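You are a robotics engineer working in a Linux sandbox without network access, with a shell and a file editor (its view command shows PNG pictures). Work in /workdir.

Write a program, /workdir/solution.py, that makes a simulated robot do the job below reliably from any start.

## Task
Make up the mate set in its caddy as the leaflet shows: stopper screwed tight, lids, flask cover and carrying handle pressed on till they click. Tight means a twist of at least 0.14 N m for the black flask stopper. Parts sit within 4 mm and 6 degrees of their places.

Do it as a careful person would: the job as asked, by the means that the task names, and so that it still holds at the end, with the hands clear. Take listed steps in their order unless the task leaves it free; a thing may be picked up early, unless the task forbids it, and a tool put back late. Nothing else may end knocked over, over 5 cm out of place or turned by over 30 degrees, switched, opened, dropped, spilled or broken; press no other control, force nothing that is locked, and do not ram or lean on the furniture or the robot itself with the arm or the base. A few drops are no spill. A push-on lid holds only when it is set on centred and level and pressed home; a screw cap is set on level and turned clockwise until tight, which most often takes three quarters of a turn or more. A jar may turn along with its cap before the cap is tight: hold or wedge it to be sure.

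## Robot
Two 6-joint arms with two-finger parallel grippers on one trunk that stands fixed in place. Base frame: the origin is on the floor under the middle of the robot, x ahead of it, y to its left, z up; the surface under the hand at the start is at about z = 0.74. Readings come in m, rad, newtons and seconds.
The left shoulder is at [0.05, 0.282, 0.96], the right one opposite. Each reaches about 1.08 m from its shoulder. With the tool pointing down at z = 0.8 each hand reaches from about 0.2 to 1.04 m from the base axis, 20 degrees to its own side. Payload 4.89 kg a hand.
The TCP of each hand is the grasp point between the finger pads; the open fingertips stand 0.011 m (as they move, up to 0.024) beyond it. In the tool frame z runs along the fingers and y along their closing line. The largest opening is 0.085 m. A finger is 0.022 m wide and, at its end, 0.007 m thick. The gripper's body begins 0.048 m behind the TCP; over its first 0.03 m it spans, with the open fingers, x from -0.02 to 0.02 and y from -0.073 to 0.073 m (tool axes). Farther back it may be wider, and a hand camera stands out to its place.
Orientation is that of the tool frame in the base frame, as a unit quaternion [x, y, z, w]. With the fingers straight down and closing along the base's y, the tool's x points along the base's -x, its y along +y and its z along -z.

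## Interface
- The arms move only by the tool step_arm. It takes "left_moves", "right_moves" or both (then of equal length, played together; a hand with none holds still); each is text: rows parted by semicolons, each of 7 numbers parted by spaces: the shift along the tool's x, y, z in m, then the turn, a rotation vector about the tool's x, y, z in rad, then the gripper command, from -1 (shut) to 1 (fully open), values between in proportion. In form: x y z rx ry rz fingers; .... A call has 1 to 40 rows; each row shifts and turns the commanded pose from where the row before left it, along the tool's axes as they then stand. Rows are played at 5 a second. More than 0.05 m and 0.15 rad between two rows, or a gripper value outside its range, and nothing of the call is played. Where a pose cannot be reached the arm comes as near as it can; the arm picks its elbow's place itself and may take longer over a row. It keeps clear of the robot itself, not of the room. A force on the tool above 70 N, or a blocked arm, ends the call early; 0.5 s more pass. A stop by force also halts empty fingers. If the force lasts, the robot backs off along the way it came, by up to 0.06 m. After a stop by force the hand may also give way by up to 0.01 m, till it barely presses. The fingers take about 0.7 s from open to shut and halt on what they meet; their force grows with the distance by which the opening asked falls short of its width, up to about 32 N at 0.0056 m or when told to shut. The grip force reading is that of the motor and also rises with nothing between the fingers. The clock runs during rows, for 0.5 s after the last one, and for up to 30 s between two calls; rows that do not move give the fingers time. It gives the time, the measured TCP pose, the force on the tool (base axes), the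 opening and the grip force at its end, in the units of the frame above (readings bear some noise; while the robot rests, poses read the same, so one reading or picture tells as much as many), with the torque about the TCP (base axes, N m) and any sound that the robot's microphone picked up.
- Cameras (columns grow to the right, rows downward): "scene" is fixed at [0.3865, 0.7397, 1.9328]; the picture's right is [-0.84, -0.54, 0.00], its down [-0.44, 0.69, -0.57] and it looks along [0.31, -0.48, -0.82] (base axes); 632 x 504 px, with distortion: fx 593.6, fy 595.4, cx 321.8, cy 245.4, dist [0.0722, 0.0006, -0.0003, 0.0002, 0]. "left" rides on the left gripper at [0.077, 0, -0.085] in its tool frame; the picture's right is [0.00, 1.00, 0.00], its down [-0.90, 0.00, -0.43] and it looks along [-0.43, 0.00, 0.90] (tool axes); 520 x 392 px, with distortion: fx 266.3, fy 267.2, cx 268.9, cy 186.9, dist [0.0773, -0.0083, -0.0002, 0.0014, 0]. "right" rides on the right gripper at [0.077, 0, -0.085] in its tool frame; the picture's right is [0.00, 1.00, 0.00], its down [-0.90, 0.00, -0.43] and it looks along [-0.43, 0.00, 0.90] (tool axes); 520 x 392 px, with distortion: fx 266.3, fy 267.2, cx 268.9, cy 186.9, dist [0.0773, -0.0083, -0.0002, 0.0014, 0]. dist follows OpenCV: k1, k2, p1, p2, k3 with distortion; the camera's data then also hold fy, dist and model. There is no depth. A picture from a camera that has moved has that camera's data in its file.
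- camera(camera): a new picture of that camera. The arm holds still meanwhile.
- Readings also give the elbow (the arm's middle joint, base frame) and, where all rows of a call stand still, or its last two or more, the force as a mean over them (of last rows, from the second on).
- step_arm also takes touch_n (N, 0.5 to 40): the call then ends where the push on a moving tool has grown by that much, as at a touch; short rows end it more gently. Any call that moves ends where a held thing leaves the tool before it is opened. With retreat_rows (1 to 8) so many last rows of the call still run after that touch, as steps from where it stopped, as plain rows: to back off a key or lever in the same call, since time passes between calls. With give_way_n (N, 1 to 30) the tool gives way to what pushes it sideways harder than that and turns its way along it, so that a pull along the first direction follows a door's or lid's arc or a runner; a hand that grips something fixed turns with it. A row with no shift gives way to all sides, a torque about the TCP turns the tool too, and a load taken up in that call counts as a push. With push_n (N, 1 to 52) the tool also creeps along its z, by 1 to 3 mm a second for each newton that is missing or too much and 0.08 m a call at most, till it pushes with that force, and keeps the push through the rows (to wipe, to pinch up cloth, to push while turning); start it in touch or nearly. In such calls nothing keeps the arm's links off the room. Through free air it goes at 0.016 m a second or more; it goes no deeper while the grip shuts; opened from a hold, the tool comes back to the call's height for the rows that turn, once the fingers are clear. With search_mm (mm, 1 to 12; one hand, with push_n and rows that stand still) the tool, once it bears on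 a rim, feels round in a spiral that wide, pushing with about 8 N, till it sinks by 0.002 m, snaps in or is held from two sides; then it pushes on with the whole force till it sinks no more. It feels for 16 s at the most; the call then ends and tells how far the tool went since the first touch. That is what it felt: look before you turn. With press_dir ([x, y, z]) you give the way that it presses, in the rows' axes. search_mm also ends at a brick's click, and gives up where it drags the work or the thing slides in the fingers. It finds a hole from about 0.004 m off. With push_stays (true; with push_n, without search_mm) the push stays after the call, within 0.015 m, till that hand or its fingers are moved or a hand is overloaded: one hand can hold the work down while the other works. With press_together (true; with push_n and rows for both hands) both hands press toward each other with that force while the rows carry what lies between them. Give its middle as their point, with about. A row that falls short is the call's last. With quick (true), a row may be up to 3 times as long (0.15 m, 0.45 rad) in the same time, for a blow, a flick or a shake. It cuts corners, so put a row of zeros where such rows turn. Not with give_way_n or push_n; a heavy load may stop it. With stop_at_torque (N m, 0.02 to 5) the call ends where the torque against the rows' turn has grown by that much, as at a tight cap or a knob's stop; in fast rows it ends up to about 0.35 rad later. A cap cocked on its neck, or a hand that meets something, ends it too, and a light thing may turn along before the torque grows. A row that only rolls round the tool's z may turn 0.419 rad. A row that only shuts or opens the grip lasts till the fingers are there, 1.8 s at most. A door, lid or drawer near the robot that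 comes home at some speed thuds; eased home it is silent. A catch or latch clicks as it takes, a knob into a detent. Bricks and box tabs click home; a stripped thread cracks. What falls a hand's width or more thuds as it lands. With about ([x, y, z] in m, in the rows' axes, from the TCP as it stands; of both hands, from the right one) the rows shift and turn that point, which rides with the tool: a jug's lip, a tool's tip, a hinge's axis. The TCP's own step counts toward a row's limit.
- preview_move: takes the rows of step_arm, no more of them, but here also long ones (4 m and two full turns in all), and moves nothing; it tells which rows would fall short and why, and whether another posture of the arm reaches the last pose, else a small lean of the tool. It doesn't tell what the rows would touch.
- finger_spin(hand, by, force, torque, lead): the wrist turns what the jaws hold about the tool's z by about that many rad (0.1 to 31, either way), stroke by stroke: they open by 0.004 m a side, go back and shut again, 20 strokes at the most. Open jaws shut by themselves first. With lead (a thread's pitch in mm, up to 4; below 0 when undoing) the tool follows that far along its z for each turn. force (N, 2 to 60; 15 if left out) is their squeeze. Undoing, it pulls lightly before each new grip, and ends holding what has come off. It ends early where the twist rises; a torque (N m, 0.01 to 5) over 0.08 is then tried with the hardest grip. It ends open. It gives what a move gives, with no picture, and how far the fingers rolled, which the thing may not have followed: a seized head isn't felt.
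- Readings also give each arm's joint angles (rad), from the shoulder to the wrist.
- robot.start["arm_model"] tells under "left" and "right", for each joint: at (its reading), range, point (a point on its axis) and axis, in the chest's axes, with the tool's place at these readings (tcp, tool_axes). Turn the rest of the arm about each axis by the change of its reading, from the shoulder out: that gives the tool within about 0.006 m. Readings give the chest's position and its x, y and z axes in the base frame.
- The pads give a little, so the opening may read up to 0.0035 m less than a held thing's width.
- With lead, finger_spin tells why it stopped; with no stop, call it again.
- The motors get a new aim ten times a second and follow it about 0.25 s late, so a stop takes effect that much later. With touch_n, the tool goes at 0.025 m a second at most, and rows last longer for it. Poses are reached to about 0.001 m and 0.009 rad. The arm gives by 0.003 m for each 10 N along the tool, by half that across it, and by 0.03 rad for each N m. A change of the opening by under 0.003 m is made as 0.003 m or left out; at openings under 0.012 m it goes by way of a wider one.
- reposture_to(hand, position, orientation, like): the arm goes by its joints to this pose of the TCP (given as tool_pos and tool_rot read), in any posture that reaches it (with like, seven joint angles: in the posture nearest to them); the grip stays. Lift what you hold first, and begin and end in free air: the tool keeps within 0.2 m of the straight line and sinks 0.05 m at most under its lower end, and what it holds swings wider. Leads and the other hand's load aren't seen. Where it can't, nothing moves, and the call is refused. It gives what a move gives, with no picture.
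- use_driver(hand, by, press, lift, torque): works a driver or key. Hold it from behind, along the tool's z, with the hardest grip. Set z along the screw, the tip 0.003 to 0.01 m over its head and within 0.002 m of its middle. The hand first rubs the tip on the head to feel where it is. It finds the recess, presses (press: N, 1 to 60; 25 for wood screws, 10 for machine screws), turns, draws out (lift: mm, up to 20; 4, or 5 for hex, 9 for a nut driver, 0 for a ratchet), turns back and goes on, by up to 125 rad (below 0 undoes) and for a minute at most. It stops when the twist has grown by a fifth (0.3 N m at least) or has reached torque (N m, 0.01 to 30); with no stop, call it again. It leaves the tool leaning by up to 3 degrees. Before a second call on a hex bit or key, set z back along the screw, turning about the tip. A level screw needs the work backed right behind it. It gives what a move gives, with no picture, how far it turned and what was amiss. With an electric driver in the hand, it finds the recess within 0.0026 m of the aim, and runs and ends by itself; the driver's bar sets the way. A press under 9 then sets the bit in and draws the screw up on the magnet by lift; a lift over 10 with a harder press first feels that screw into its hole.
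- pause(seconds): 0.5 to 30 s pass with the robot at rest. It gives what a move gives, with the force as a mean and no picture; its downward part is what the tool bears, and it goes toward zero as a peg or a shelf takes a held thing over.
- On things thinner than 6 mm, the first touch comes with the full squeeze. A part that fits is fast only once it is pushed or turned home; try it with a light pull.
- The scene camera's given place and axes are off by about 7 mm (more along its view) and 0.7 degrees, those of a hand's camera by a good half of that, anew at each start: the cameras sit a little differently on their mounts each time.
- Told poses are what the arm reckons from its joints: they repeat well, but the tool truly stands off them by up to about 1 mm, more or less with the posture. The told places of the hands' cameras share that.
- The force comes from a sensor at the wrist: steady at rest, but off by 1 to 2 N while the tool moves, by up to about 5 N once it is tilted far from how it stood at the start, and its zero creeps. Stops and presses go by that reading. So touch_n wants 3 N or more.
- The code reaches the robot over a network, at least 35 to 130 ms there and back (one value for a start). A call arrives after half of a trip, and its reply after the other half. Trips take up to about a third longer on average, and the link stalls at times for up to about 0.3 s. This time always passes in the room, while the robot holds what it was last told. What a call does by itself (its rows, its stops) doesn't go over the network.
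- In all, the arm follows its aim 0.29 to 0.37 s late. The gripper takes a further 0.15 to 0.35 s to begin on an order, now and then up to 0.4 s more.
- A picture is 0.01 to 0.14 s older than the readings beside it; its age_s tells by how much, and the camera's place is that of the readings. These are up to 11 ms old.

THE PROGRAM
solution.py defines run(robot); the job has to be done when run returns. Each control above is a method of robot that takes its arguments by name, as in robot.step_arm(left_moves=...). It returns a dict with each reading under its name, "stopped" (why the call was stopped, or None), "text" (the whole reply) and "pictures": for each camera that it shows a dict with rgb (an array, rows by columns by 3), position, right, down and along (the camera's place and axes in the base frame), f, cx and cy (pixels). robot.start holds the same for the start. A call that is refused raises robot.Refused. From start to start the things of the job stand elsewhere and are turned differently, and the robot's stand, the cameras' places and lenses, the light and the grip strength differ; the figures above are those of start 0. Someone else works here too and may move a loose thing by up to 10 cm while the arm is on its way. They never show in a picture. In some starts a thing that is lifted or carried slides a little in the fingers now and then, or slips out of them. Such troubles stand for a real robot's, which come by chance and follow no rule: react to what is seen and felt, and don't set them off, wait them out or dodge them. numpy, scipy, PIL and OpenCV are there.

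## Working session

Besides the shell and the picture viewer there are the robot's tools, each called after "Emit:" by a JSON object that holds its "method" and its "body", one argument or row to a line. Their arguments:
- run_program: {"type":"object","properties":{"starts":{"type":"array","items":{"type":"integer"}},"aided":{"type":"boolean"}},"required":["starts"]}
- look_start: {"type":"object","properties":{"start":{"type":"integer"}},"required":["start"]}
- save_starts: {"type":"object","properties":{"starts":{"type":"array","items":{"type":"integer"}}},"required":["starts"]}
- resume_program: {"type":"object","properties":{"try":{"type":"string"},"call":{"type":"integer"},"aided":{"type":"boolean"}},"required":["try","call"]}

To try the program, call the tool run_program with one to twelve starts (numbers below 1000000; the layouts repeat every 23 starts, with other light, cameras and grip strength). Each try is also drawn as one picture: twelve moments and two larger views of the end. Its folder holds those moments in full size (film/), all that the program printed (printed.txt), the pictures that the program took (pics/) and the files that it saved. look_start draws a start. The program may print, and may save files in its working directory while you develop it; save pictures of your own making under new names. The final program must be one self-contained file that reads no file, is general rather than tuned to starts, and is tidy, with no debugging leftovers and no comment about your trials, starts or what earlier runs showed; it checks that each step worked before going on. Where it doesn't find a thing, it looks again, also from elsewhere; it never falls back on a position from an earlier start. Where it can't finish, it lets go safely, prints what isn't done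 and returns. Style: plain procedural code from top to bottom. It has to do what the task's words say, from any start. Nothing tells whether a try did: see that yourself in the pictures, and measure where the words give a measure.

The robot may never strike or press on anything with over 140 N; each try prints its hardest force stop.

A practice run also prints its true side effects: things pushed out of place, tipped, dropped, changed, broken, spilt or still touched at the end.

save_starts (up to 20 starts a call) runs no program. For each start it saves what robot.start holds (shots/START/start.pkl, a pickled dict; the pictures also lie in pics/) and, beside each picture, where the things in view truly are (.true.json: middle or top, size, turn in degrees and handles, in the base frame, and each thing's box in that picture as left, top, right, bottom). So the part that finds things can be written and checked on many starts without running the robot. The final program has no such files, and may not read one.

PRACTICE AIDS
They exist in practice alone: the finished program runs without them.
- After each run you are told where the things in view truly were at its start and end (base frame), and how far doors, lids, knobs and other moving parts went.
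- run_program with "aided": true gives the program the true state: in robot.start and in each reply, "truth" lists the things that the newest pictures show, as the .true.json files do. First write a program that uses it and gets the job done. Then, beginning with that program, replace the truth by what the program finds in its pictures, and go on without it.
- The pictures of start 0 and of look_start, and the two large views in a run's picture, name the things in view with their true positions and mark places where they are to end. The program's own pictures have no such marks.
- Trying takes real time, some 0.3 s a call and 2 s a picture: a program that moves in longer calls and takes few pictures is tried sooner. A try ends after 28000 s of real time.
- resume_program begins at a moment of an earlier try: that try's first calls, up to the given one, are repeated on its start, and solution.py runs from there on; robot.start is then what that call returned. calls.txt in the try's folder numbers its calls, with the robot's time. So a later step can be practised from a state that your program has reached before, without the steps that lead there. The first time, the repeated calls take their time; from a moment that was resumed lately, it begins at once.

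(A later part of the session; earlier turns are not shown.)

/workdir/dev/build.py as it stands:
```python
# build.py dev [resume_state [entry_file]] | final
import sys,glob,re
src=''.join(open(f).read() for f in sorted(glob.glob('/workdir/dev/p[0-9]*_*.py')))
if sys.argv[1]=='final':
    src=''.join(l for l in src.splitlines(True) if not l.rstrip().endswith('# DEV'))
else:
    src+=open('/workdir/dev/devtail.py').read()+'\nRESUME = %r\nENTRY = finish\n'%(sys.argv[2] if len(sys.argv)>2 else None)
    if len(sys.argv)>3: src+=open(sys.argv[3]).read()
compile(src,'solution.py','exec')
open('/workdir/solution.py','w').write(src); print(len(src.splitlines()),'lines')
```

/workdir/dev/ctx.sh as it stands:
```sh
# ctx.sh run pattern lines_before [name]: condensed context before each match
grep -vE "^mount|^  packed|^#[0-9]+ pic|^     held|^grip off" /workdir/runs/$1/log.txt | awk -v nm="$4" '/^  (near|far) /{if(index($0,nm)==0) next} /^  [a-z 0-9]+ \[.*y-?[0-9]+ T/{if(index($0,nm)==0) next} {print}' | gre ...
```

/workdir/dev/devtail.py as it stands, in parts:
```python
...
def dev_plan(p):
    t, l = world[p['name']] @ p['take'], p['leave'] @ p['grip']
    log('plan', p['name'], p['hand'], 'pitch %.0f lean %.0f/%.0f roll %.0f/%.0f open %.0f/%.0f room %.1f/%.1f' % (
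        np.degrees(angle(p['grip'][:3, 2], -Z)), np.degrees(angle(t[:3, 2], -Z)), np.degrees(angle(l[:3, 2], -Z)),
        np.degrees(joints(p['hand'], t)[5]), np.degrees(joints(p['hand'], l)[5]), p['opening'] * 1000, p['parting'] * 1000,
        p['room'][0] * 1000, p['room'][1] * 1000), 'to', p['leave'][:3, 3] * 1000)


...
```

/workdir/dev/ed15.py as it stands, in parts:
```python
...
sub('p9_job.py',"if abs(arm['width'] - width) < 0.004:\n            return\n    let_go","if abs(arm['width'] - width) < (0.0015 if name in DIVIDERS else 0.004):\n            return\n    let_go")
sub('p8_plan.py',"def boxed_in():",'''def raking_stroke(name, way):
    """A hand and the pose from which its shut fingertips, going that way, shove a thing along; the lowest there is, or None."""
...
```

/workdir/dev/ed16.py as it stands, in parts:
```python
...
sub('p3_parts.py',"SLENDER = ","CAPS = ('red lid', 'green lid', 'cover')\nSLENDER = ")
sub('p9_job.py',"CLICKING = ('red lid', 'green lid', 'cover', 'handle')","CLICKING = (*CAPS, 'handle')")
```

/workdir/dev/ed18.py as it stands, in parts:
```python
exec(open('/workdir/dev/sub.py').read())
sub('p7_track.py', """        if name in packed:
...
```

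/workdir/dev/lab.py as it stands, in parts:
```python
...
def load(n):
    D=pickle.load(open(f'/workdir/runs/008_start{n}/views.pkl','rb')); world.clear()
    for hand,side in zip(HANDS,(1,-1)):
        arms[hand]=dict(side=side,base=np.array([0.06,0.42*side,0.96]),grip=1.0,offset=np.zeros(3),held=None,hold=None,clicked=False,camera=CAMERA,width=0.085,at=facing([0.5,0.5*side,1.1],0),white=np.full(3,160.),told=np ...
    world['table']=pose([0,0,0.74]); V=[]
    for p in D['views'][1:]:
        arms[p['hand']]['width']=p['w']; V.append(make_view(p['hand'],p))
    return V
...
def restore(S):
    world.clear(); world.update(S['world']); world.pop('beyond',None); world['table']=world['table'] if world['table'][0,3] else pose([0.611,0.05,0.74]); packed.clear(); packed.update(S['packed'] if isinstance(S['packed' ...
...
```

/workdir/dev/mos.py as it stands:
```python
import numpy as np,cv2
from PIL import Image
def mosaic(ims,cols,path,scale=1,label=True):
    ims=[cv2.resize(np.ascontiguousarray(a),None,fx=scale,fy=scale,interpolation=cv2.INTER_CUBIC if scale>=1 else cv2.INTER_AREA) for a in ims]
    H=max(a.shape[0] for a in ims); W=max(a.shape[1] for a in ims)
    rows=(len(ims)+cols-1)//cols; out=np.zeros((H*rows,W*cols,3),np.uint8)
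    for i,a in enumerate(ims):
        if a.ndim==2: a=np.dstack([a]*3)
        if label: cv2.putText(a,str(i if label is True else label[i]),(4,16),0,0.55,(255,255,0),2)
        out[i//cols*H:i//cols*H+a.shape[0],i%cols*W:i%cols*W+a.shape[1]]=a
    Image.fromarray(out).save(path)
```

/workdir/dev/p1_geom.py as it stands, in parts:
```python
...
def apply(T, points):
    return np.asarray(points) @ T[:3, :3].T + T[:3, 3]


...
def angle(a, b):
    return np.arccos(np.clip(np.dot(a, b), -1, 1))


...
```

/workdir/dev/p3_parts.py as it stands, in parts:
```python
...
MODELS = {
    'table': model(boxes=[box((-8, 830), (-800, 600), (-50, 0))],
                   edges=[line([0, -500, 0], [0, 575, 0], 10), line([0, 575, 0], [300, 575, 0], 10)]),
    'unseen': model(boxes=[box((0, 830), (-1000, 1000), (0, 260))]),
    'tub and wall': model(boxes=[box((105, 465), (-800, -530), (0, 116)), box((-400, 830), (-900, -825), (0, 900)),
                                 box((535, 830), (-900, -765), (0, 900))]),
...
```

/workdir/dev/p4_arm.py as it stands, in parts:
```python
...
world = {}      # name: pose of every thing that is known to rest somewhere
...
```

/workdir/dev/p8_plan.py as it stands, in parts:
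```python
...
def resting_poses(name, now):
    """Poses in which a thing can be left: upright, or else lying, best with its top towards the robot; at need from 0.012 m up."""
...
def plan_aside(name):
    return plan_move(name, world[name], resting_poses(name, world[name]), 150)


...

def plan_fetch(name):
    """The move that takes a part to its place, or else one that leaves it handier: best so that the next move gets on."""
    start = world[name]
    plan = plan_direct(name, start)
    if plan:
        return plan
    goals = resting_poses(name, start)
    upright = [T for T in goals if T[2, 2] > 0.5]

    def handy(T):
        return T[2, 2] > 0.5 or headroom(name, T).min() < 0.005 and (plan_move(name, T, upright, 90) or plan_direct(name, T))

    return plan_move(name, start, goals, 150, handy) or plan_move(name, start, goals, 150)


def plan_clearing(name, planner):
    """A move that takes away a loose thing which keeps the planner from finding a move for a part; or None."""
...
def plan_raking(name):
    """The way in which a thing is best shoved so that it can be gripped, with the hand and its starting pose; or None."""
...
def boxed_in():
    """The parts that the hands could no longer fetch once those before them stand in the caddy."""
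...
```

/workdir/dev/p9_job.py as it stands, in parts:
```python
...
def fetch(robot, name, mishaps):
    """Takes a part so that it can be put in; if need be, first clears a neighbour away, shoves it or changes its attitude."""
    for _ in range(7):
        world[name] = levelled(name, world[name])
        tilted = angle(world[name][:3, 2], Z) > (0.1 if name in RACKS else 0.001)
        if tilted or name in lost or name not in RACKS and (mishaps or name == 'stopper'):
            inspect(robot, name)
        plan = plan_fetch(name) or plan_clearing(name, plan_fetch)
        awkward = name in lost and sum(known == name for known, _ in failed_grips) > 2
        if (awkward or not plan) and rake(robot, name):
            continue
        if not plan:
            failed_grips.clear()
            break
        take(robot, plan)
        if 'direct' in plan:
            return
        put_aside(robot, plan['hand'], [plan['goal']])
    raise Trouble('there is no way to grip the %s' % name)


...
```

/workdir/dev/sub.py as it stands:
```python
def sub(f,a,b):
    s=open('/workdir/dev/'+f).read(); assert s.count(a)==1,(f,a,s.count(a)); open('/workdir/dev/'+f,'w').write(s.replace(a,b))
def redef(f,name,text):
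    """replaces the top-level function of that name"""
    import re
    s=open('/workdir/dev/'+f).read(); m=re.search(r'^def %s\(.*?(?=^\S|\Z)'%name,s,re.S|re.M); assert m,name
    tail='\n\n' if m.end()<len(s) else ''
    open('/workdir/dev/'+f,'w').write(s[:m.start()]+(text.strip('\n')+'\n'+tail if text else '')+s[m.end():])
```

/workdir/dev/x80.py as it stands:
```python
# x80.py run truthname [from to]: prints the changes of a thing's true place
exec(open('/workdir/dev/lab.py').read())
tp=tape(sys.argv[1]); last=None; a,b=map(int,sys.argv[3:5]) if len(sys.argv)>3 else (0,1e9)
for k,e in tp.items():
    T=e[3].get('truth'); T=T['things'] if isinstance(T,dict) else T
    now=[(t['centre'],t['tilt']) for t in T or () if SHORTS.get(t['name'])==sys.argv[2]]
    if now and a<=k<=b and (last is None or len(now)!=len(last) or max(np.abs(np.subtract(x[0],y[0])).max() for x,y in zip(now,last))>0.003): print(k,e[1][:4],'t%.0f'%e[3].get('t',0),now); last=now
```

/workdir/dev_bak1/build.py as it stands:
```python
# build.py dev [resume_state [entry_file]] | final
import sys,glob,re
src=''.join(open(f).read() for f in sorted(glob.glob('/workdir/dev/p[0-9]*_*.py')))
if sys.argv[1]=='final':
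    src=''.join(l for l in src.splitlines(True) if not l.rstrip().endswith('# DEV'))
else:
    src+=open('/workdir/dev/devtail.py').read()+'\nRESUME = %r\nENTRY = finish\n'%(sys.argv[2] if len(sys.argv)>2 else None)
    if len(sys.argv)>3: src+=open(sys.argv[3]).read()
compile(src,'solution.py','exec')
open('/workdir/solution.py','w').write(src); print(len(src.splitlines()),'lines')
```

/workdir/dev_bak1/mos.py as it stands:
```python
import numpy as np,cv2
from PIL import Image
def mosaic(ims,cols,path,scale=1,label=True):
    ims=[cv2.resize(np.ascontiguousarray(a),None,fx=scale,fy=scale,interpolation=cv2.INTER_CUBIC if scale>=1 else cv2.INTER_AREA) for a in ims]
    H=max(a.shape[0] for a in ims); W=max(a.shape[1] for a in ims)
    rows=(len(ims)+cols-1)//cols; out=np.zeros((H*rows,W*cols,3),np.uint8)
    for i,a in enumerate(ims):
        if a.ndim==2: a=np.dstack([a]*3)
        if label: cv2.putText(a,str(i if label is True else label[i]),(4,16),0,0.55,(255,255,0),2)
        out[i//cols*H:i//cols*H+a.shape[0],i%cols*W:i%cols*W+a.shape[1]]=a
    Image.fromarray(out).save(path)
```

```bash
cd /workdir/dev; export OMP_NUM_THREADS=1 OPENBLAS_NUM_THREADS=1; cat > x84.py <<'E'
exec(open('/workdir/dev/lab.py').read())
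d='/workdir/runs/030_start126/'
restore(pickle.load(open(d+'state_542.pkl','rb'))); t0=time.time(); name='handle'
r=plan_raking(name); print('rake handle',r and (r[0],r[1],r[2][:3,2:].T*1000),'%.0fs'%(time.time()-t0),flush=True)
restore(pickle.load(open(d+'state_45.pkl','rb'))); name='green tin'
print(apply(world[name],MODELS[name]['centre'])*1000,world[name][:3,2]*100, world['leaflet'][:3,3]*1000, world['handle'][:3,3]*1000)
print('boxed',boxed_in(),'aside',plan_aside(name))
H=world.pop('handle'); p=plan_aside(name); dev_plan(p); world['handle']=H
r=plan_raking(name); print('rake tin',r and (r[0],r[1],r[2][:3,2:].T*1000),'%.0fs'%(time.time()-t0),flush=True)
E
python x84.py; grep -h "^plan green tin" ../runs/*start{11,34,57,80,103}/log.txt 2>/dev/null | head; ls -d ../runs/*start{11,34,57,80,103} 2>/dev/null
```

```text
rake handle (array([ 0.9, -0.5,  0. ]), 'left', array([[-297. , -171.4, -939.4],
       [ 801.2,  127.4,  771.7]])) 7s
[1077.4 -167.9  767.3] [ 98.2 -18.7   1.6] [1080.2  147.3  736.1] [ 826.6 -361.5  751.3]
boxed ['green tin'] aside None
plan green tin right pitch 110 lean 33/25 roll -158/-10 open 79/79 room 4.1/10.7 to [ 858.  -305.   777.8]
rake tin None 27s
plan green tin right pitch 130 lean 41/40 roll 11/-68 open 79/79 room 8.2/11.0 to [850.  107.  767.6]
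plan green tin right pitch 130 lean 41/40 roll 11/-68 open 79/79 room 10.4/10.4 to [850.  107.  767.6]
plan green tin right pitch 130 lean 41/40 roll 11/-68 open 79/79 room 8.2/10.6 to [850.  107.  767.6]
plan green tin left pitch 30 lean 60/30 roll 77/-72 open 79/79 room 9.3/1.2 to [734.8  85.3 747.6]
plan green tin right pitch 140 lean 52/52 roll 5/-67 open 79/79 room 1.8/7.4 to [850.  107.  767.6]
plan green tin right pitch 140 lean 52/52 roll 6/-67 open 79/79 room 1.8/7.4 to [850.  107.  767.6]
plan green tin right pitch 135 lean 46/46 roll 10/-68 open 79/79 room 2.7/9.8 to [850.  107.  767.6]
plan green tin left pitch 30 lean 60/30 roll 76/-72 open 79/79 room 9.1/1.2 to [737.2  83.3 747.4]
plan green tin right pitch 135 lean 46/46 roll 10/-68 open 79/79 room 1.3/9.8 to [850.  107.  767.6]
plan green tin left pitch 35 lean 55/35 roll 77/-73 open 79/79 room 7.0/9.1 to [736.7  83.  747.7]
../runs/008_start34
../runs/018_start80
../runs/019_start80
../runs/023_start80
../runs/026_start80
```

```bash
cd /workdir/dev; export OMP_NUM_THREADS=1 OPENBLAS_NUM_THREADS=1; cat > ed19.py <<'E'
exec(open('/workdir/dev/sub.py').read())
sub('p8_plan.py', '''def plan_fetch(name):
    """The move that takes a part to its place, or else one that leaves it handier: best so that the next move gets on."""
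''', '''def plan_fetch(name, been=()):
    """The move that takes a part to its place, or else one that leaves it handier, at a pose where it has not yet been."""
''')
sub('p8_plan.py', '''    goals = resting_poses(name, start)
    upright =''', '''    goals = [T for T in resting_poses(name, start)
             if all(np.linalg.norm((T - U)[:3, 3]) > 0.04 or angle(T[:3, 2], U[:3, 2]) > 0.1 for U in [start, *been])]
    upright =''')
sub('p9_job.py', '''    for _ in range(7):
        world[name] = levelled''', '''    been = []
    for _ in range(7):
        world[name] = levelled''')
sub('p9_job.py', '''        plan = plan_fetch(name) or plan_clearing(name, plan_fetch)
''', '''        been.append(world[name])
        plan = plan_fetch(name, been) or plan_clearing(name, functools.partial(plan_fetch, been=been))
''')
E
python ed19.py; cat st.py; cat e_one.py; python st.py 030_start126 542; python build.py dev /workdir/dev/state.pkl; grep -n "call 542" ../runs/030_start126/log.txt; sed -n '540,545p' ../runs/030_start126/calls.txt | cut -c1-120
```

```text
# st.py run call : writes /tmp/state.pkl = state at the last picture up to that call (grips from the tape)
exec(open('/workdir/dev/lab.py').read())
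tp=tape(sys.argv[1]); n=int(sys.argv[2]); S=[e[4] for k,e in tp.items() if k<=n and e[4]][-1]; S['calls']=n
for k,e in tp.items():
    for h in HANDS:
        if k<=n and h+'_moves' in e[2]: S['arms'][h]['grip']=float(e[2][h+'_moves'].split()[-1])
pickle.dump(S,open('/workdir/dev/state.pkl','wb'))

def ENTRY(robot):
    global dev_checkpoint
    first, old = undone()[0], dev_checkpoint
    def dev_checkpoint(name):
        if first in done: raise KeyboardInterrupt
        old(name)
    try: finish(robot)
    except KeyboardInterrupt: print('did', first)
2359 lines
637:==== handle call 542 t 1159
540 1157.6 s step_arm
541 1159.1 s step_arm
542 1159.1 s camera
543 1161.2 s step_arm
544 1164.5 s step_arm
545 1164.5 s camera
```

```bash
cd /workdir/dev; cp ../runs/030_start126/state_542.pkl state.pkl; python build.py dev /workdir/dev/state.pkl
```

```text
2359 lines
```

Emit:
{"method": "resume_program", "body": {
  "try": "030_start126",
  "call": 542,
  "aided": true
}}

```text
start 126: the program ran to its end; ended at 1385 s after 78 calls; force stops 0; side effects: none; picture: runs/031_start126/film.png
truly, at the start (base frame, m): mate caddy middle [0.86, 0.047, 0.768], turned -32.0 degrees; caddy divider middle [0.83, 0.28, 0.784], turned 0.0 degrees; caddy divider middle [0.875, 0.28, 0.784], turned 0.0 degrees; caddy divider middle [0.92, 0.28, 0.784], turned 0.0 degrees; slim blue flask middle [0.757, 0.566, 0.768], turned -176.0 degrees; small wooden mate middle [0.705, 0.272, 0.791], turned 15.0 degrees; steel mate straw middle [0.93, 0.375, 0.826], turned -90.0 degrees; straw brush middle [0.93, 0.435, 0.814], turned -90.0 degrees; green yerba tin middle [1.076, -0.17, 0.769], turned -100.0 degrees; white pourer middle [0.925, -0.158, 0.764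], turned 8.0 degrees; red sugar tin middle [0.911, -0.289, 0.789], turned -94.0 degrees; white pourer middle [1.001, -0.257, 0.762], turned 75.0 degrees; black flask stopper middle [0.866, 0.405, 0.765], turned 17.0 degrees; steel flask cover middle [0.667, 0.471, 0.766], turned 50.0 degrees; green tin lid middle [0.701, -0.155, 0.769], turned 34.0 degrees; red tin lid middle [0.727, -0.264, 0.769], turned 72.0 degrees
truly, at the end (base frame, m): mate caddy middle [0.733, 0.049, 0.768], turned -81.0 degrees; caddy divider middle [0.733, 0.118, 0.781], turned -81.0 degrees; caddy divider middle [0.744, 0.05, 0.781], turned -81.0 degrees; caddy divider middle [0.754, -0.016, 0.781], turned -81.0 degrees; slim blue flask middle [0.729, 0.151, 0.819], turned 13.0 degrees; small wooden mate middle [0.758, -0.05, 0.788], turned -61.0 degrees; steel mate straw middle [0.683, 0.111, 0.821], turned -77.0 degrees; straw brush middle [0.703, -0.024, 0.808], turned -82.0 degrees; green yerba tin middle [0.739, 0.084, 0.786], turned -46.0 degrees; red sugar tin middle [0.749, 0.018, 0.786], turned 9.0 degrees; steel flask cover middle [0.729, 0.151, 0.894], turned 59.0 degrees; green tin lid middle [0.739, 0.084, 0.831], turned -99.0 degrees; red tin lid middle [0.749, 0.018, 0.831], turned 140.0 degrees; carrying handle middle [0.743, 0.051, 0.864], turned 99.0 degrees
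The set is made up.
t 1385 cpu 29 packed 16 troubles 0
```

```bash
cd /workdir/dev; grep -E "^(====|TROUBLE|plan|     rest|down|rake|touch|pressed)" ../runs/031_start126/log.txt | cut -c1-150; python build.py dev;  cp p*.py ../backup/
```

```text
==== handle call 544 t 0
     rest handle [909.1  55.8 747. ] 
rake handle [ 0.9 -0.5  0. ] left [[-297.  -171.4 -939.4]
     rest handle [937.2  21.1 747. ] 
plan handle left pitch 90 lean 2/90 roll -85/90 open 44/44 room 3.4/12.0 to [742.4  50.2 758. ]
touch (0, 0) 0.7 [-0.3 -1.1  0.7 -5.1  0.6 -0.1]
pressed 12 -0.4
2359 lines
```

Emit:
{"method": "run_program", "body": {
  "starts": [131,132,133,134,135,136,137,149],
  "aided": true
}}

```text
start 131: the program ran to its end; ended at 1054 s after 483 calls; force stops 0; side effects: none; picture: runs/032_start131/film.png
truly, at the start (base frame, m): mate caddy middle [0.822, -0.066, 0.768], turned -4.0 degrees; caddy divider middle [0.83, 0.18, 0.784], turned 0.0 degrees; caddy divider middle [0.875, 0.18, 0.784], turned 0.0 degrees; caddy divider middle [0.92, 0.18, 0.784], turned 0.0 degrees; slim blue flask middle [0.854, 0.27, 0.822], turned 21.0 degrees; small wooden mate middle [0.735, 0.137, 0.791], turned -104.0 degrees; steel mate straw middle [0.93, 0.275, 0.826], turned -90.0 degrees; straw brush middle [0.93, 0.335, 0.813], turned -90.0 degrees; green yerba tin middle [0.892, -0.348, 0.789], turned 87.0 degrees; white pourer middle [0.852, -0.252, 0.764], turned -161.0 degrees; red sugar tin middle [1.01, -0.27, 0.784], turned -169.0 degrees; white pourer middle [0.825, -0.39, 0.764], turned -90.0 degrees; black flask stopper middle [0.761, 0.321, 0.765], turned -15.0 degrees; steel flask cover middle [0.671, 0.347, 0.769], turned -45.0 degrees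; green tin lid middle [0.729, -0.314, 0.769], turned -78.0 degrees; red tin lid middle [0.74, -0.39, 0.769], turned 180.0 degrees
truly, at the end (base frame, m): mate caddy middle [0.732, -0.073, 0.768], turned 73.0 degrees; caddy divider middle [0.702, -0.135, 0.781], turned -107.0 degrees; caddy divider middle [0.722, -0.07, 0.781], turned -107.0 degrees; caddy divider middle [0.741, -0.004, 0.781], turned -107.0 degrees; slim blue flask middle [0.691, -0.167, 0.819], turned -12.0 degrees; small wooden mate middle [0.751, 0.028, 0.788], turned 172.0 degrees; steel mate straw middle [0.75, -0.149, 0.821], turned -30.0 degrees; straw brush middle [0.79, -0.02, 0.808], turned -102.0 degrees; green yerba tin middle [0.712, -0.101, 0.786], turned 158.0 degrees; red sugar tin middle [0.732, -0.037, 0.786], turned -97.0 degrees; steel flask cover middle [0.691, -0.167, 0.894], turned -58.0 degrees; green tin lid middle [0.712, -0.101, 0.831], turned -173.0 degrees; red tin lid middle [0.732, -0.037, 0.831], turned -92.0 degrees; carrying handle middle [0.722, -0.07, 0.864], turned 73.0 degrees
The set is made up.
t 1054 cpu 88 packed 16 troubles 0

start 132: the program ran to its end; ended at 1761 s after 743 calls; force stops 0; side effects: none; picture: runs/032_start132/film.png
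truly, at the start (base frame, m): mate caddy middle [0.795, 0.007, 0.768], turned 9.0 degrees; caddy divider middle [0.83, 0.226, 0.784], turned 0.0 degrees; caddy divider middle [0.875, 0.226, 0.784], turned 0.0 degrees; caddy divider middle [0.92, 0.226, 0.784], turned 0.0 degrees; slim blue flask middle [0.846, 0.409, 0.822], turned -168.0 degrees; small wooden mate middle [0.745, 0.185, 0.791], turned -77.0 degrees; steel mate straw middle [0.93, 0.321, 0.826], turned -90.0 degrees; straw brush middle [0.93, 0.381, 0.813], turned -90.0 degrees; green yerba tin middle [0.891, -0.208, 0.789], turned -122.0 degrees; white pourer middle [1.01, -0.198, 0.758], turned 75.0 degrees; red sugar tin middle [1.021, -0.33, 0.783], turned -17.0 degrees; white pourer middle [0.825, -0.34, 0.764], turned -90.0 degrees; black flask stopper middle [0.794, 0.313, 0.765], turned 5.0 degrees; steel flask cover middle [0.675, 0.443, 0.766], turned -18.0 degrees; green tin lid middle [0.703, -0.233, 0.769], turned -84.0 degrees; red tin lid middle [0.657, -0.338, 0.766], turned -101.0 degrees
truly, at the end (base frame, m): mate caddy middle [0.763, -0.022, 0.768], turned 73.0 degrees; caddy divider middle [0.734, -0.084, 0.781], turned -107.0 degrees; caddy divider middle [0.753, -0.018, 0.781], turned -107.0 degrees; caddy divider middle [0.774, 0.047, 0.781], turned -108.0 degrees; slim blue flask middle [0.722, -0.115, 0.819], turned 154.0 degrees; small wooden mate middle [0.784, 0.08, 0.788], turned 2.0 degrees; steel mate straw middle [0.781, -0.099, 0.821], turned -34.0 degrees; straw brush middle [0.821, 0.032, 0.808], turned -105.0 degrees; green yerba tin middle [0.744, -0.053, 0.786], turned -51.0 degrees; red sugar tin middle [0.765, 0.014, 0.786], turned 70.0 degrees;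 steel flask cover middle [0.722, -0.115, 0.894], turned -10.0 degrees; green tin lid middle [0.744, -0.053, 0.831], turned 178.0 degrees; red tin lid middle [0.765, 0.014, 0.831], turned -80.0 degrees; carrying handle middle [0.753, -0.018, 0.864], turned 73.0 degrees
The set is made up.
t 1761 cpu 255 packed 16 troubles 2

start 133: the program ran to its end; ended at 1185 s after 528 calls; force stops 0; side effects: none; picture: runs/032_start133/film.png
truly, at the start (base frame, m): mate caddy middle [0.822, 0.06, 0.768], turned 161.0 degrees; caddy divider middle [0.821, 0.287, 0.784], turned -3.0 degrees; caddy divider middle [0.866, 0.284, 0.784], turned -3.0 degrees; caddy divider middle [0.911, 0.282, 0.784], turned -3.0 degrees; slim blue flask middle [0.793, 0.373, 0.822], turned 82.0 degrees; small wooden mate middle [0.736, 0.289, 0.791], turned -93.0 degrees; steel mate straw middle [0.926, 0.376, 0.826], turned -93.0 degrees; straw brush middle [0.93, 0.436, 0.813], turned -93.0 degrees; green yerba tin middle [0.853, -0.162, 0.789], turned 156.0 degrees; white pourer middle [1.005, -0.122, 0.753], turned 12.0 degrees; red sugar tin middle [1.018, -0.274, 0.783], turned -64.0 degrees; white pourer middle [0.82, -0.313, 0.764], turned 52.0 degrees; black flask stopper middle [0.877, 0.365, 0.765], turned -65.0 degrees; steel flask cover middle [0.756, 0.472, 0.771], turned 70.0 degrees; green tin lid middle [0.663, -0.181, 0.768], turned 92.0 degrees; red tin lid middle [0.675, -0.311, 0.769], turned 96.0 degrees
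truly, at the end (base frame, m): mate caddy middle [0.752, 0.03, 0.768], turned 90.0 degrees; caddy divider middle [0.742, -0.038, 0.781], turned -90.0 degrees; caddy divider middle [0.742, 0.03, 0.781], turned -90.0 degrees; caddy divider middle [0.741, 0.098, 0.781], turned -90.0 degrees; slim blue flask middle [0.741, -0.072, 0.819], turned 42.0 degrees; small wooden mate middle [0.742, 0.132, 0.788], turned 175.0 degrees; steel mate straw middle [0.791, -0.039, 0.821], turned -78.0 degrees; straw brush middle [0.791, 0.098, 0.808], turned -95.0 degrees; green yerba tin middle [0.742, -0.003, 0.786], turned -130.0 degrees; red sugar tin middle [0.741, 0.065, 0.786], turned 10.0 degrees; steel flask cover middle [0.741, -0.072, 0.894], turned 20.0 degrees; green tin lid middle [0.742, -0.003, 0.831], turned 177.0 degrees; red tin lid middle [0.741, 0.065, 0.831], turned 66.0 degrees; carrying handle middle [0.741, 0.03, 0.864], turned 90.0 degrees
The set is made up.
t 1185 cpu 88 packed 16 troubles 0

start 134: the program ran to its end; ended at 1062 s after 507 calls; force stops 0; side effects: none; picture: runs/032_start134/film.png
truly, at the start (base frame, m): mate caddy middle [0.846, 0.021, 0.768], turned -170.0 degrees; caddy divider middle [0.832, 0.174, 0.784], turned 2.0 degrees; caddy divider middle [0.877, 0.176, 0.784], turned 2.0 degrees; caddy divider middle [0.922, 0.177, 0.784], turned 2.0 degrees; slim blue flask middle [0.815, 0.341, 0.822], turned -40.0 degrees; small wooden mate middle [0.729, 0.166, 0.791], turned 173.0 degrees; steel mate straw middle [0.929, 0.273, 0.826], turned -88.0 degrees; straw brush middle [0.927, 0.333, 0.813], turned -88.0 degrees; green yerba tin middle [0.861, -0.305, 0.789], turned 175.0 degrees; white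 pourer middle [1.002, -0.379, 0.761], turned 70.0 degrees; red sugar tin middle [0.832, -0.414, 0.789], turned -93.0 degrees; white pourer middle [1.001, -0.275, 0.761], turned -107.0 degrees; black flask stopper middle [0.651, 0.252, 0.754], turned -74.0 degrees; steel flask cover middle [0.726, 0.336, 0.771], turned -76.0 degrees; green tin lid middle [0.709, -0.253, 0.769], turned 18.0 degrees; red tin lid middle [0.738, -0.356, 0.769], turned -38.0 degrees
truly, at the end (base frame, m): mate caddy middle [0.722, -0.047, 0.768], turned -107.0 degrees; caddy divider middle [0.753, 0.015, 0.781], turned -107.0 degrees; caddy divider middle [0.733, -0.05, 0.781], turned -107.0 degrees; caddy divider middle [0.713, -0.115, 0.781], turned -107.0 degrees; slim blue flask middle [0.76, 0.048, 0.819], turned -69.0 degrees; small wooden mate middle [0.703, -0.147, 0.788], turned 83.0 degrees; steel mate straw middle [0.703, 0.029, 0.821], turned -76.0 degrees; straw brush middle [0.664, -0.1, 0.808], turned -106.0 degrees; green yerba tin middle [0.742, -0.016, 0.786], turned -108.0 degrees; red sugar tin middle [0.722, -0.082, 0.786], turned 43.0 degrees; steel flask cover middle [0.76, 0.048, 0.894], turned -91.0 degrees; green tin lid middle [0.742, -0.016, 0.831], turned 118.0 degrees; red tin lid middle [0.722, -0.082, 0.831], turned 18.0 degrees; carrying handle middle [0.732, -0.05, 0.864], turned 73.0 degrees
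The set is made up.
t 1062 cpu 85 packed 16 troubles 0

start 135: the program ran to its end; ended at 1476 s after 630 calls; force stops 0; side effects: none; picture: runs/032_start135/film.png
truly, at the start (base frame, m): mate caddy middle [0.809, 0.123, 0.768], turned -157.0 degrees; caddy divider middle [0.83, 0.33, 0.784], turned 0.0 degrees; caddy divider middle [0.875, 0.33, 0.784], turned 0.0 degrees; caddy divider middle [0.92, 0.33, 0.784], turned 0.0 degrees; slim blue flask middle [1.067, 0.362, 0.767], turned 93.0 degrees; small wooden mate middle [0.745, 0.327, 0.791], turned -90.0 degrees; steel mate straw middle [0.93, 0.425, 0.826], turned -90.0 degrees; straw brush middle [0.93, 0.485, 0.814], turned -90.0 degrees; green yerba tin middle [0.91, -0.145, 0.789], turned -90.0 degrees; white pourer middle [0.913, -0.24, 0.764], turned 113.0 degrees; red sugar tin middle [1.011, -0.161, 0.784], turned -56.0 degrees; white pourer middle [0.815, -0.258, 0.764], turned 101.0 degrees; black flask stopper middle [0.99, 0.52, 0.754], turned -82.0 degrees; steel flask cover middle [0.722, 0.505, 0.771], turned -128.0 degrees; green tin lid middle [0.659, -0.099, 0.764], turned 64.0 degrees; red tin lid middle [0.726, -0.198, 0.769], turned 134.0 degrees
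truly, at the end (base frame, m): mate caddy middle [0.722, 0.078, 0.768], turned -73.0 degrees; caddy divider middle [0.712, 0.146, 0.781], turned -73.0 degrees; caddy divider middle [0.732, 0.081, 0.781], turned -73.0 degrees; caddy divider middle [0.751, 0.016, 0.781], turned -73.0 degrees; slim blue flask middle [0.701, 0.177, 0.819], turned 143.0 degrees; small wooden mate middle [0.761, -0.017, 0.788], turned -159.0 degrees; steel mate straw middle [0.664, 0.13, 0.821], turned -60.0 degrees; straw brush middle [0.705, 0.002, 0.808], turned -88.0 degrees; green yerba tin middle [0.722, 0.114, 0.786], turned 10.0 degrees; red sugar tin middle [0.742, 0.047, 0.786], turned -105.0 degrees; steel flask cover middle [0.701, 0.177, 0.894], turned -150.0 degrees; green tin lid middle [0.722, 0.114, 0.831], turned 174.0 degrees; red tin lid middle [0.742, 0.047, 0.831], turned 86.0 degrees; carrying handle middle [0.732, 0.081, 0.864], turned 107.0 degrees
The set is made up.
t 1476 cpu 148 packed 16 troubles 2

start 136: the program ran to its end; ended at 1210 s after 559 calls; force stops 0; side effects: none; picture: runs/032_start136/film.png
truly, at the start (base frame, m): mate caddy middle [0.82, 0.075, 0.768], turned 35.0 degrees; caddy divider middle [0.83, 0.28, 0.784], turned 0.0 degrees; caddy divider middle [0.875, 0.28, 0.784], turned 0.0 degrees; caddy divider middle [0.92, 0.28, 0.784], turned 0.0 degrees; slim blue flask middle [0.821, 0.568, 0.767], turned -178.0 degrees; small wooden mate middle [0.745, 0.277, 0.791], turned -90.0 degrees; steel mate straw middle [0.93, 0.375, 0.826], turned -90.0 degrees; straw brush middle [0.93, 0.435, 0.814], turned -90.0 degrees; green yerba tin middle [0.91, -0.195, 0.789], turned -90.0 degrees; white pourer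 middle [0.816, -0.137, 0.76], turned 64.0 degrees; red sugar tin middle [1.012, -0.208, 0.784], turned -76.0 degrees; white pourer middle [0.918, -0.288, 0.764], turned -166.0 degrees; black flask stopper middle [0.643, 0.412, 0.76], turned 86.0 degrees; steel flask cover middle [0.934, 0.499, 0.767], turned 1.0 degrees; green tin lid middle [0.681, -0.145, 0.765], turned 136.0 degrees; red tin lid middle [0.723, -0.278, 0.769], turned 153.0 degrees
truly, at the end (base frame, m): mate caddy middle [0.753, 0.052, 0.768], turned 99.0 degrees; caddy divider middle [0.753, -0.017, 0.781], turned -82.0 degrees; caddy divider middle [0.743, 0.05, 0.781], turned -81.0 degrees; caddy divider middle [0.732, 0.118, 0.781], turned -81.0 degrees; slim blue flask middle [0.758, -0.05, 0.819], turned 100.0 degrees; small wooden mate middle [0.727, 0.151, 0.788], turned -159.0 degrees; steel mate straw middle [0.802, -0.01, 0.821], turned -55.0 degrees; straw brush middle [0.781, 0.124, 0.808], turned -88.0 degrees; green yerba tin middle [0.748, 0.017, 0.786], turned -3.0 degrees; red sugar tin middle [0.738, 0.084, 0.786], turned 46.0 degrees; steel flask cover middle [0.758, -0.05, 0.894], turned 63.0 degrees; green tin lid middle [0.748, 0.017, 0.831], turned 155.0 degrees; red tin lid middle [0.738, 0.084, 0.831], turned -133.0 degrees; carrying handle middle [0.742, 0.05, 0.864], turned 99.0 degrees
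The set is made up.
t 1210 cpu 114 packed 16 troubles 0

start 137: the program ran to its end; ended at 2203 s after 846 calls; force stops 0; side effects: none; picture: runs/032_start137/film.png
truly, at the start (base frame, m): mate caddy middle [0.751, 0.135, 0.768], turned -93.0 degrees; caddy divider middle [0.833, 0.378, 0.784], turned 1.0 degrees; caddy divider middle [0.878, 0.379, 0.784], turned 1.0 degrees; caddy divider middle [0.923, 0.379, 0.784], turned 1.0 degrees; slim blue flask middle [0.72, 0.666, 0.767], turned -175.0 degrees; small wooden mate middle [0.721, 0.397, 0.791], turned 90.0 degrees; steel mate straw middle [0.932, 0.474, 0.826], turned -89.0 degrees; straw brush middle [0.931, 0.534, 0.814], turned -89.0 degrees; green yerba tin middle [0.91, -0.095, 0.789], turned -90.0 degrees; white pourer middle [0.777, -0.222, 0.764], turned 93.0 degrees; red sugar tin middle [0.986, -0.128, 0.789], turned 85.0 degrees; white pourer middle [0.995, -0.05, 0.759], turned -101.0 degrees; black flask stopper middle [0.873, 0.616, 0.76], turned 179.0 degrees; steel flask cover middle [0.688, 0.568, 0.768], turned 109.0 degrees; green tin lid middle [0.689, -0.099, 0.769], turned 73.0 degrees; red tin lid middle [0.661, -0.207, 0.767], turned 97.0 degrees
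truly, at the end (base frame, m): mate caddy middle [0.692, 0.12, 0.768], turned 90.0 degrees; caddy divider middle [0.681, 0.052, 0.781], turned -90.0 degrees; caddy divider middle [0.682, 0.12, 0.781], turned -90.0 degrees; caddy divider middle [0.682, 0.188, 0.781], turned -90.0 degrees; slim blue flask middle [0.682, 0.019, 0.819], turned 36.0 degrees; small wooden mate middle [0.682, 0.222, 0.788], turned 4.0 degrees; steel mate straw middle [0.731, 0.051, 0.821], turned -80.0 degrees; straw brush middle [0.73, 0.187, 0.808], turned -94.0 degrees; green yerba tin middle [0.681, 0.087, 0.786], turned 126.0 degrees; red sugar tin middle [0.683, 0.154, 0.786], turned 113.0 degrees; steel flask cover middle [0.682, 0.019, 0.894], turned -4.0 degrees; green tin lid middle [0.681, 0.087, 0.831], turned 44.0 degrees; red tin lid middle [0.683, 0.154, 0.831], turned 70.0 degrees; carrying handle middle [0.681, 0.12, 0.864], turned 90.0 degrees
The set is made up.
t 2203 cpu 508 packed 16 troubles 5

start 149: the program ran to its end; ended at 1327 s after 601 calls; force stops 0; side effects: none; picture: runs/032_start149/film.png
truly, at the start (base frame, m): mate caddy middle [0.86, 0.047, 0.768], turned -32.0 degrees; caddy divider middle [0.83, 0.28, 0.784], turned 0.0 degrees; caddy divider middle [0.875, 0.28, 0.784], turned 0.0 degrees; caddy divider middle [0.92, 0.28, 0.784], turned 0.0 degrees; slim blue flask middle [0.757, 0.566, 0.768], turned -176.0 degrees; small wooden mate middle [0.705, 0.272, 0.791], turned 15.0 degrees; steel mate straw middle [0.93, 0.375, 0.826], turned -90.0 degrees; straw brush middle [0.93, 0.435, 0.814], turned -90.0 degrees; green yerba tin middle [1.076, -0.17, 0.769], turned -100.0 degrees; white pourer middle [0.925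, -0.158, 0.764], turned 8.0 degrees; red sugar tin middle [0.911, -0.289, 0.789], turned -94.0 degrees; white pourer middle [1.001, -0.257, 0.762], turned 75.0 degrees; black flask stopper middle [0.866, 0.405, 0.765], turned 17.0 degrees; steel flask cover middle [0.667, 0.471, 0.766], turned 50.0 degrees; green tin lid middle [0.701, -0.155, 0.769], turned 34.0 degrees; red tin lid middle [0.727, -0.264, 0.769], turned 72.0 degrees
truly, at the end (base frame, m): mate caddy middle [0.731, 0.049, 0.768], turned -82.0 degrees; caddy divider middle [0.733, 0.118, 0.781], turned -82.0 degrees; caddy divider middle [0.742, 0.05, 0.781], turned -82.0 degrees; caddy divider middle [0.752, -0.017, 0.781], turned -82.0 degrees; slim blue flask middle [0.726, 0.151, 0.819], turned 8.0 degrees; small wooden mate middle [0.757, -0.052, 0.788], turned -59.0 degrees; steel mate straw middle [0.682, 0.11, 0.821], turned -53.0 degrees; straw brush middle [0.702, -0.023, 0.808], turned -89.0 degrees; green yerba tin middle [0.738, 0.085, 0.786], turned -143.0 degrees; red sugar tin middle [0.748, 0.017, 0.786], turned 61.0 degrees; steel flask cover middle [0.726, 0.151, 0.894], turned 46.0 degrees; green tin lid middle [0.738, 0.085, 0.831], turned 161.0 degrees; red tin lid middle [0.748, 0.017, 0.831], turned 115.0 degrees; carrying handle middle [0.742, 0.05, 0.864], turned 98.0 degrees
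The set is made up.
t 1327 cpu 120 packed 16 troubles 0
```

```bash
cd /workdir; for d in runs/032_*; do echo == $d; grep -E "^(DROP|TROUBLE|GIVEUP|rake|Traceback|hunt)" $d/log.txt | cut -c1-100 | uniq -c; done; for s in 132 137; do grep -E "^(====|TROUBLE|plan|     rest|down|rake|hunt)|MISSING" runs/032_start$s/log.txt | cut -c1-130 | grep -B3 -A8 -E "TROUBLE|MISSING"; echo; done
```

```text
== runs/032_start131
== runs/032_start132
      1 TROUBLE the divider 1 slipped out of the fingers
      1 TROUBLE the red tin is not where it should be
== runs/032_start133
== runs/032_start134
== runs/032_start135
      1 TROUBLE the red tin slipped out of the fingers
      1 TROUBLE the pourer 2 is not to be seen
== runs/032_start136
== runs/032_start137
      1 TROUBLE the green tin slipped out of the fingers
      1 TROUBLE the mate slipped out of the fingers
      1 TROUBLE the flask slipped out of the fingers
      1 TROUBLE the cover slipped out of the fingers
      1 TROUBLE the brush slipped out of the fingers
== runs/032_start149
down -2.1
==== divider 1 call 45 t 135
plan divider 1 left pitch 0 lean 0/0 roll 5/-79 open 85/85 room 8.2/5.2 to [732.7 -85.3 747.2]
TROUBLE the divider 1 slipped out of the fingers
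==== divider 1 call 83 t 229
     rest divider 1 [884.5 141.3 743. ] est-true [ 0.5 -0.7  0. ] T90/90
plan divider 1 left pitch 90 lean 0/0 roll -80/16 open 85/85 room 2.0/2.0 to [718. 100. 743.]
down 1.5
     rest divider 1 [760.4 368.4 752.3] est-true [ 0.4 -1.6 -1.7] T90/90
plan divider 1 left pitch 45 lean 45/45 roll 125/-94 open 85/85 room 3.1/5.3 to [733.3 -82.5 748.7]
==== divider 2 call 144 t 408
plan divider 2 left pitch 0 lean 0/0 roll 5/-84 open 85/85 room 8.2/6.0 to [753.2 -18.5 746.6]
--
==== red tin call 215 t 542
     rest red tin [1021.8 -328.7  783.9] est-true [0.8 1.3 0.9] T13/13
plan red tin right pitch 30 lean 19/30 roll 155/122 open 79/79 room 8.3/9.3 to [763.4  15.9 748.7]
TROUBLE the red tin is not where it should be
==== red tin call 253 t 644
     rest red tin [1059.7 -371.   778. ] est-true [ 0.7  2.  -0. ] T0/0
plan handle left pitch 90 lean 90/35 roll -90/91 open 32/15 room 1.9/1.7 to [1047.    10.   761.9]
down -8.0
     rest red tin [1059.6 -371.2  778. ] est-true [ 0.6  1.8 -0. ] T0/0
plan red tin right pitch 25 lean 25/25 roll 154/117 open 79/79 room 12.0/1.6 to [763.6  15.4 748.4]
==== mate call 312 t 843
     rest mate [744.9 183.5 788.6] est-true [-0.1 -1.5 -2.4] T0/0

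plan divider 3 left pitch 0 lean 0/0 roll -6/-81 open 85/85 room 8.2/5.2 to [682.  187.6 748.1]
==== green tin call 105 t 255
plan green tin right pitch 5 lean 5/5 roll -146/-59 open 79/79 room 12.0/4.1 to [681.6  85.7 748.1]
TROUBLE the green tin slipped out of the fingers
==== green tin call 145 t 358
     rest green tin [820.6 161.3 767.6] est-true [ 1.6  0.3 -1.4] T90/90
plan green tin left pitch 50 lean 41/50 roll -66/90 open 62/79 room 3.5/2.0 to [681.4  86.3 747.9]
==== red tin call 178 t 460
     rest red tin [ 985.6 -127.7  788.6] est-true [-0.4  0.3 -0.4] T0/0
plan red tin right pitch 20 lean 20/20 roll 128/124 open 79/79 room 10.4/2.0 to [681.8 154.2 747.5]
==== mate call 206 t 517
plan mate left pitch 0 lean 0/0 roll 3/-77 open 80/80 room 12.1/12.1 to [680.1 222.8 748.1]
TROUBLE the mate slipped out of the fingers
==== mate call 243 t 609
     rest mate [723.1 390.3 790.5] est-true [ 1.1  0.3 -0.5] T0/0
plan mate left pitch 0 lean 0/0 roll -6/-77 open 80/80 room 12.1/12.1 to [682.2 222.3 747.8]
==== flask call 276 t 704
     rest flask [721.  666.9 767.6] est-true [1.  0.9 0.6] T90/90
plan flask left pitch 15 lean 75/15 roll 8/4 open 79/79 room 8.4/12.0 to [681.4  17.8 748.1]
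TROUBLE the flask slipped out of the fingers
==== flask call 320 t 820
     rest flask [803.1 670.1 767.6] est-true [ 0.1  1.1 -0.4] T90/90
plan flask left pitch 40 lean 50/40 roll -140/33 open 79/79 room 8.9/12.0 to [681.   18.2 748. ]
==== stopper call 353 t 962
     rest stopper [873.8 615.6 759.9] est-true [ 0.8 -0.4 -0.1] T90/90
plan stopper left pitch 50 lean 40/50 roll -132/50 open 64/64 room 6.5/9.6 to [835.  490.  750.7]
down 1.3
     rest stopper [834.7 488.8 765.2] est-true [ 0.7 -0.2  0.2] T0/0
--
==== cover call 568 t 1453
     rest cover [688.4 567.5 768.1] est-true [0.4 0.5 0.1] T18/17
plan cover left pitch 0 lean 18/0 roll -57/3 open 79/79 room 10.4/3.5 to [682.7  18.6 874.1]
TROUBLE the cover slipped out of the fingers
==== cover call 613 t 1564
     rest cover [721.3 280.6 767.6] est-true [ 0.3 -0.4 -1.4] T90/90
plan cover left pitch 30 lean 60/30 roll 55/-32 open 79/79 room 4.0/12.0 to [820. 235. 740.]
down 0.1
     rest cover [820.1 234.9 760. ] est-true [ 1.1  0.9 -0. ] T0/0
plan cover left pitch 0 lean 0/0 roll -2/3 open 79/79 room 9.0/3.5 to [682.2  19.5 873.9]
==== straw call 673 t 1733
plan straw left pitch 0 lean 0/0 roll 4/45 open 31/31 room 12.2/10.1 to [732.4  51.  746. ]
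==== brush call 693 t 1769
plan brush left pitch 0 lean 0/0 roll 3/19 open 36/36 room 12.0/12.0 to [732.7 187.2 746. ]
TROUBLE the brush slipped out of the fingers
==== brush call 731 t 1859
     rest brush [757.8 226.6 772.3] est-true [1.8 0.6 0.3] T64/64
plan brush left pitch 110 lean 47/20 roll 20/2 open 19/36 room 3.6/4.7 to [912.3 250.  746.7]
down 1.2
     rest brush [849.9 247.5 746.5] est-true [ 0.9  0.5 -0.5] T91/91
plan brush left pitch 85 lean 6/85 roll 3/7 open 36/36 room 2.4/11.9 to [732.2 188.1 746. ]
==== handle call 789 t 2055
plan handle right pitch 0 lean 0/0 roll 1/-58 open 44/44 room 12.1/12.1 to [681.9 120.8 758. ]
```

```bash
cd /workdir; awk '/==== divider 1 call 83/,/==== divider 2/' runs/032_start132/log.txt | cut -c1-150 | head -50; cd dev; python x80.py 032_start132 divider 45 144 2>&1 | tail -12 | cut -c1-200; M=1 W=150 sh ctx.sh 032_start135 "TROUBLE the pourer 2 is not" 12 "pourer 2"
```

```text
==== divider 1 call 83 t 229
#87 pic left
#89 pic left
#91 pic left
  inspect divider 1 [0. 0. 0.] [0. 0. 0.] n213 e53 w52 c85
     rest divider 1 [884.5 141.3 743. ] est-true [ 0.5 -0.7  0. ] T90/90
plan divider 1 left pitch 90 lean 0/0 roll -80/16 open 85/85 room 2.0/2.0 to [718. 100. 743.]
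#94 pic left
  near divider 1 [-0.2  1.5 -0.3] [-0.1 -0.1  0.6] n50 e80 w76 c93
#96 t303 step l {'touch_n': 6} F [0.4 0.4 0.4] M [-7.  5. -1.] w85.2 
#97 pic left
  near divider 1 [-0.1 -0.5 -0.7] [ 0.4  0.1 -0.1] n98 e82 w79 c89
#98 t305 step l {'touch_n': 4} F [-0.3  0.3  4. ] M [-4.  3.  3.] w85.7 
ground False 3.6
width 68.9 68.6
grip off [ 1.  -0.7  2.2  6.7 -2.2  0.3]
#102 pic left
  load0 divider 1 [-0.2 -0.   0.4] [ 0.   0.1 -0. ] n77 e63 w56 c85
     held est-true [ 0.2  1.  -0.5] T90/90
#104 pic left
  load0 divider 1 [-0.2  0.   0.3] [ 0.  0. -0.] n77 e69 w65 c95
     held est-true [-0.6 -0.1 -0.2] T90/90
#106 t321 step l {'touch_n': 5} F [ 0.7 -0.3  1.3] M [3. 9. 0.] w68.9 stop 10: touch
down 1.5
#109 pic left
  near divider 1 [ 0.9 -0.8  0.2] [ 0.  -0.   0.3] n86 e70 w66 c94
#112 pic left
#114 pic left
#116 pic left
  inspect divider 1 [0. 0. 0.] [0. 0. 0.] n269 e59 w56 c88
     rest divider 1 [760.4 368.4 752.3] est-true [ 0.4 -1.6 -1.7] T90/90
plan divider 1 left pitch 45 lean 45/45 roll 125/-94 open 85/85 room 3.1/5.3 to [733.3 -82.5 748.7]
#119 pic left
  far divider 1 [ 1.6 -0.2  0.2] [0.1 0.3 1. ] n83 e82 w71 c88
#121 t357 step l {'touch_n': 6} F [ 2.1 -0.8 -1.3] M [-2. 14. -8.] w85.2 
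#122 pic left
  near divider 1 [-0.2  0.4  0.9] [ 0.3  0.7 -0.1] n169 e79 w73 c85
#123 t359 step l {'touch_n': 4} F [ 2.2 -1.7 -0.6] M [ 3. 14.  0.] w85.2 stop 6: touch
ground True 2.8
width 68.9 68.6
grip off [-1.1  0.3  2.5  4.2  8.4  1.2]
#127 pic left
  load0 divider 1 [-0.2 -0.1  0.1] [ 0.1 -0.  -0. ] n71 e81 w77 c83
     held est-true [ 0.8 -2.1 -0.5] T89/90
#132 pic right
#134 pic right
#136 pic right
  load0 divider 1 [ 1.6 -2.1 -2.3] [ 0.3  1.2 -0.3] n248 e63 w49 c83
     held est-true [0.2 2.1 0.1] T1/179
  near caddy [-0.1  0.5  0.8] [ 0. -0. -0.] n1195 e70 w67 c84
53 step t155 [([0.83, 0.226, 0.843], 0), ([0.875, 0.226, 0.784], 0), ([0.92, 0.226, 0.784], 0)]
55 step t158 [([0.884, 0.142, 0.743], 90), ([0.875, 0.226, 0.784], 0), ([0.92, 0.226, 0.784], 0)]
101 step t309 [([0.883, 0.142, 0.803], 90), ([0.875, 0.226, 0.784], 0), ([0.92, 0.226, 0.784], 0)]
103 step t317 [([0.76, 0.369, 0.784], 90), ([0.875, 0.226, 0.784], 0), ([0.92, 0.226, 0.784], 0)]
105 step t318 [([0.76, 0.37, 0.778], 90), ([0.875, 0.226, 0.784], 0), ([0.92, 0.226, 0.784], 0)]
106 step t321 [([0.76, 0.37, 0.754], 90), ([0.875, 0.226, 0.784], 0), ([0.92, 0.226, 0.784], 0)]
126 step t363 [([0.761, 0.37, 0.814], 90), ([0.875, 0.226, 0.784], 0), ([0.92, 0.226, 0.784], 0)]
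128 step t372 [([0.752, -0.031, 0.886], 167), ([0.875, 0.226, 0.784], 0), ([0.92, 0.226, 0.784], 0)]
129 step t375 [([0.734, -0.081, 0.84], 179), ([0.875, 0.226, 0.784], 0), ([0.92, 0.226, 0.784], 0)]
138 step t398 [([0.733, -0.084, 0.839], 180), ([0.875, 0.226, 0.784], 0), ([0.92, 0.226, 0.784], 0)]
139 step t399 [([0.733, -0.084, 0.826], 180), ([0.875, 0.226, 0.784], 0), ([0.92, 0.226, 0.784], 0)]
140 step t403 [([0.733, -0.084, 0.781], 180), ([0.875, 0.226, 0.784], 0), ([0.92, 0.226, 0.784], 0)]
#357 t863 step r {'touch_n': 6} F [0.4 0.3 0.5] M [-4.  6. -1.] w41.1 
width 18.7 17.6
  load5 pourer 1 [ 0.3 -0.  -2. ] [ 0.   0.8 -0. ] n49 e76 w72 c54
  load0 pourer 1 [ 0.1 -0.  -0.1] [ 0.  0. -0.] n49 e69 w60 c57
  load0 pourer 1 [ 0.1  0.  -0.1] [-0.  0.  0.] n49 e78 w73 c50
     host green tin est-true [-0.3  2.9  0.6] T0/0
#369 t886 step r {'touch_n': 5} F [ 0.3 -0.3  0.5] M [5. 3. 4.] w18.7 stop 6: touch
touch (0, 0) 1.6 [-0.3 -0.1  1.6 -4.5  3.1  3.2]
#370 t888 step r {'push_n': 18} F [-1.9 -1.7 17.6] M [-2. 18.  3.] w18.7 
pressed 18 1.2
  TRUTH white pourer [-34.8   2.2  90. ] T 0 ftz [0.817, 0.843] est-true [-0.6  2.4  0.7]
==== pourer 2 call 373 t 891
TROUBLE the pourer 2 is not to be seen
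```

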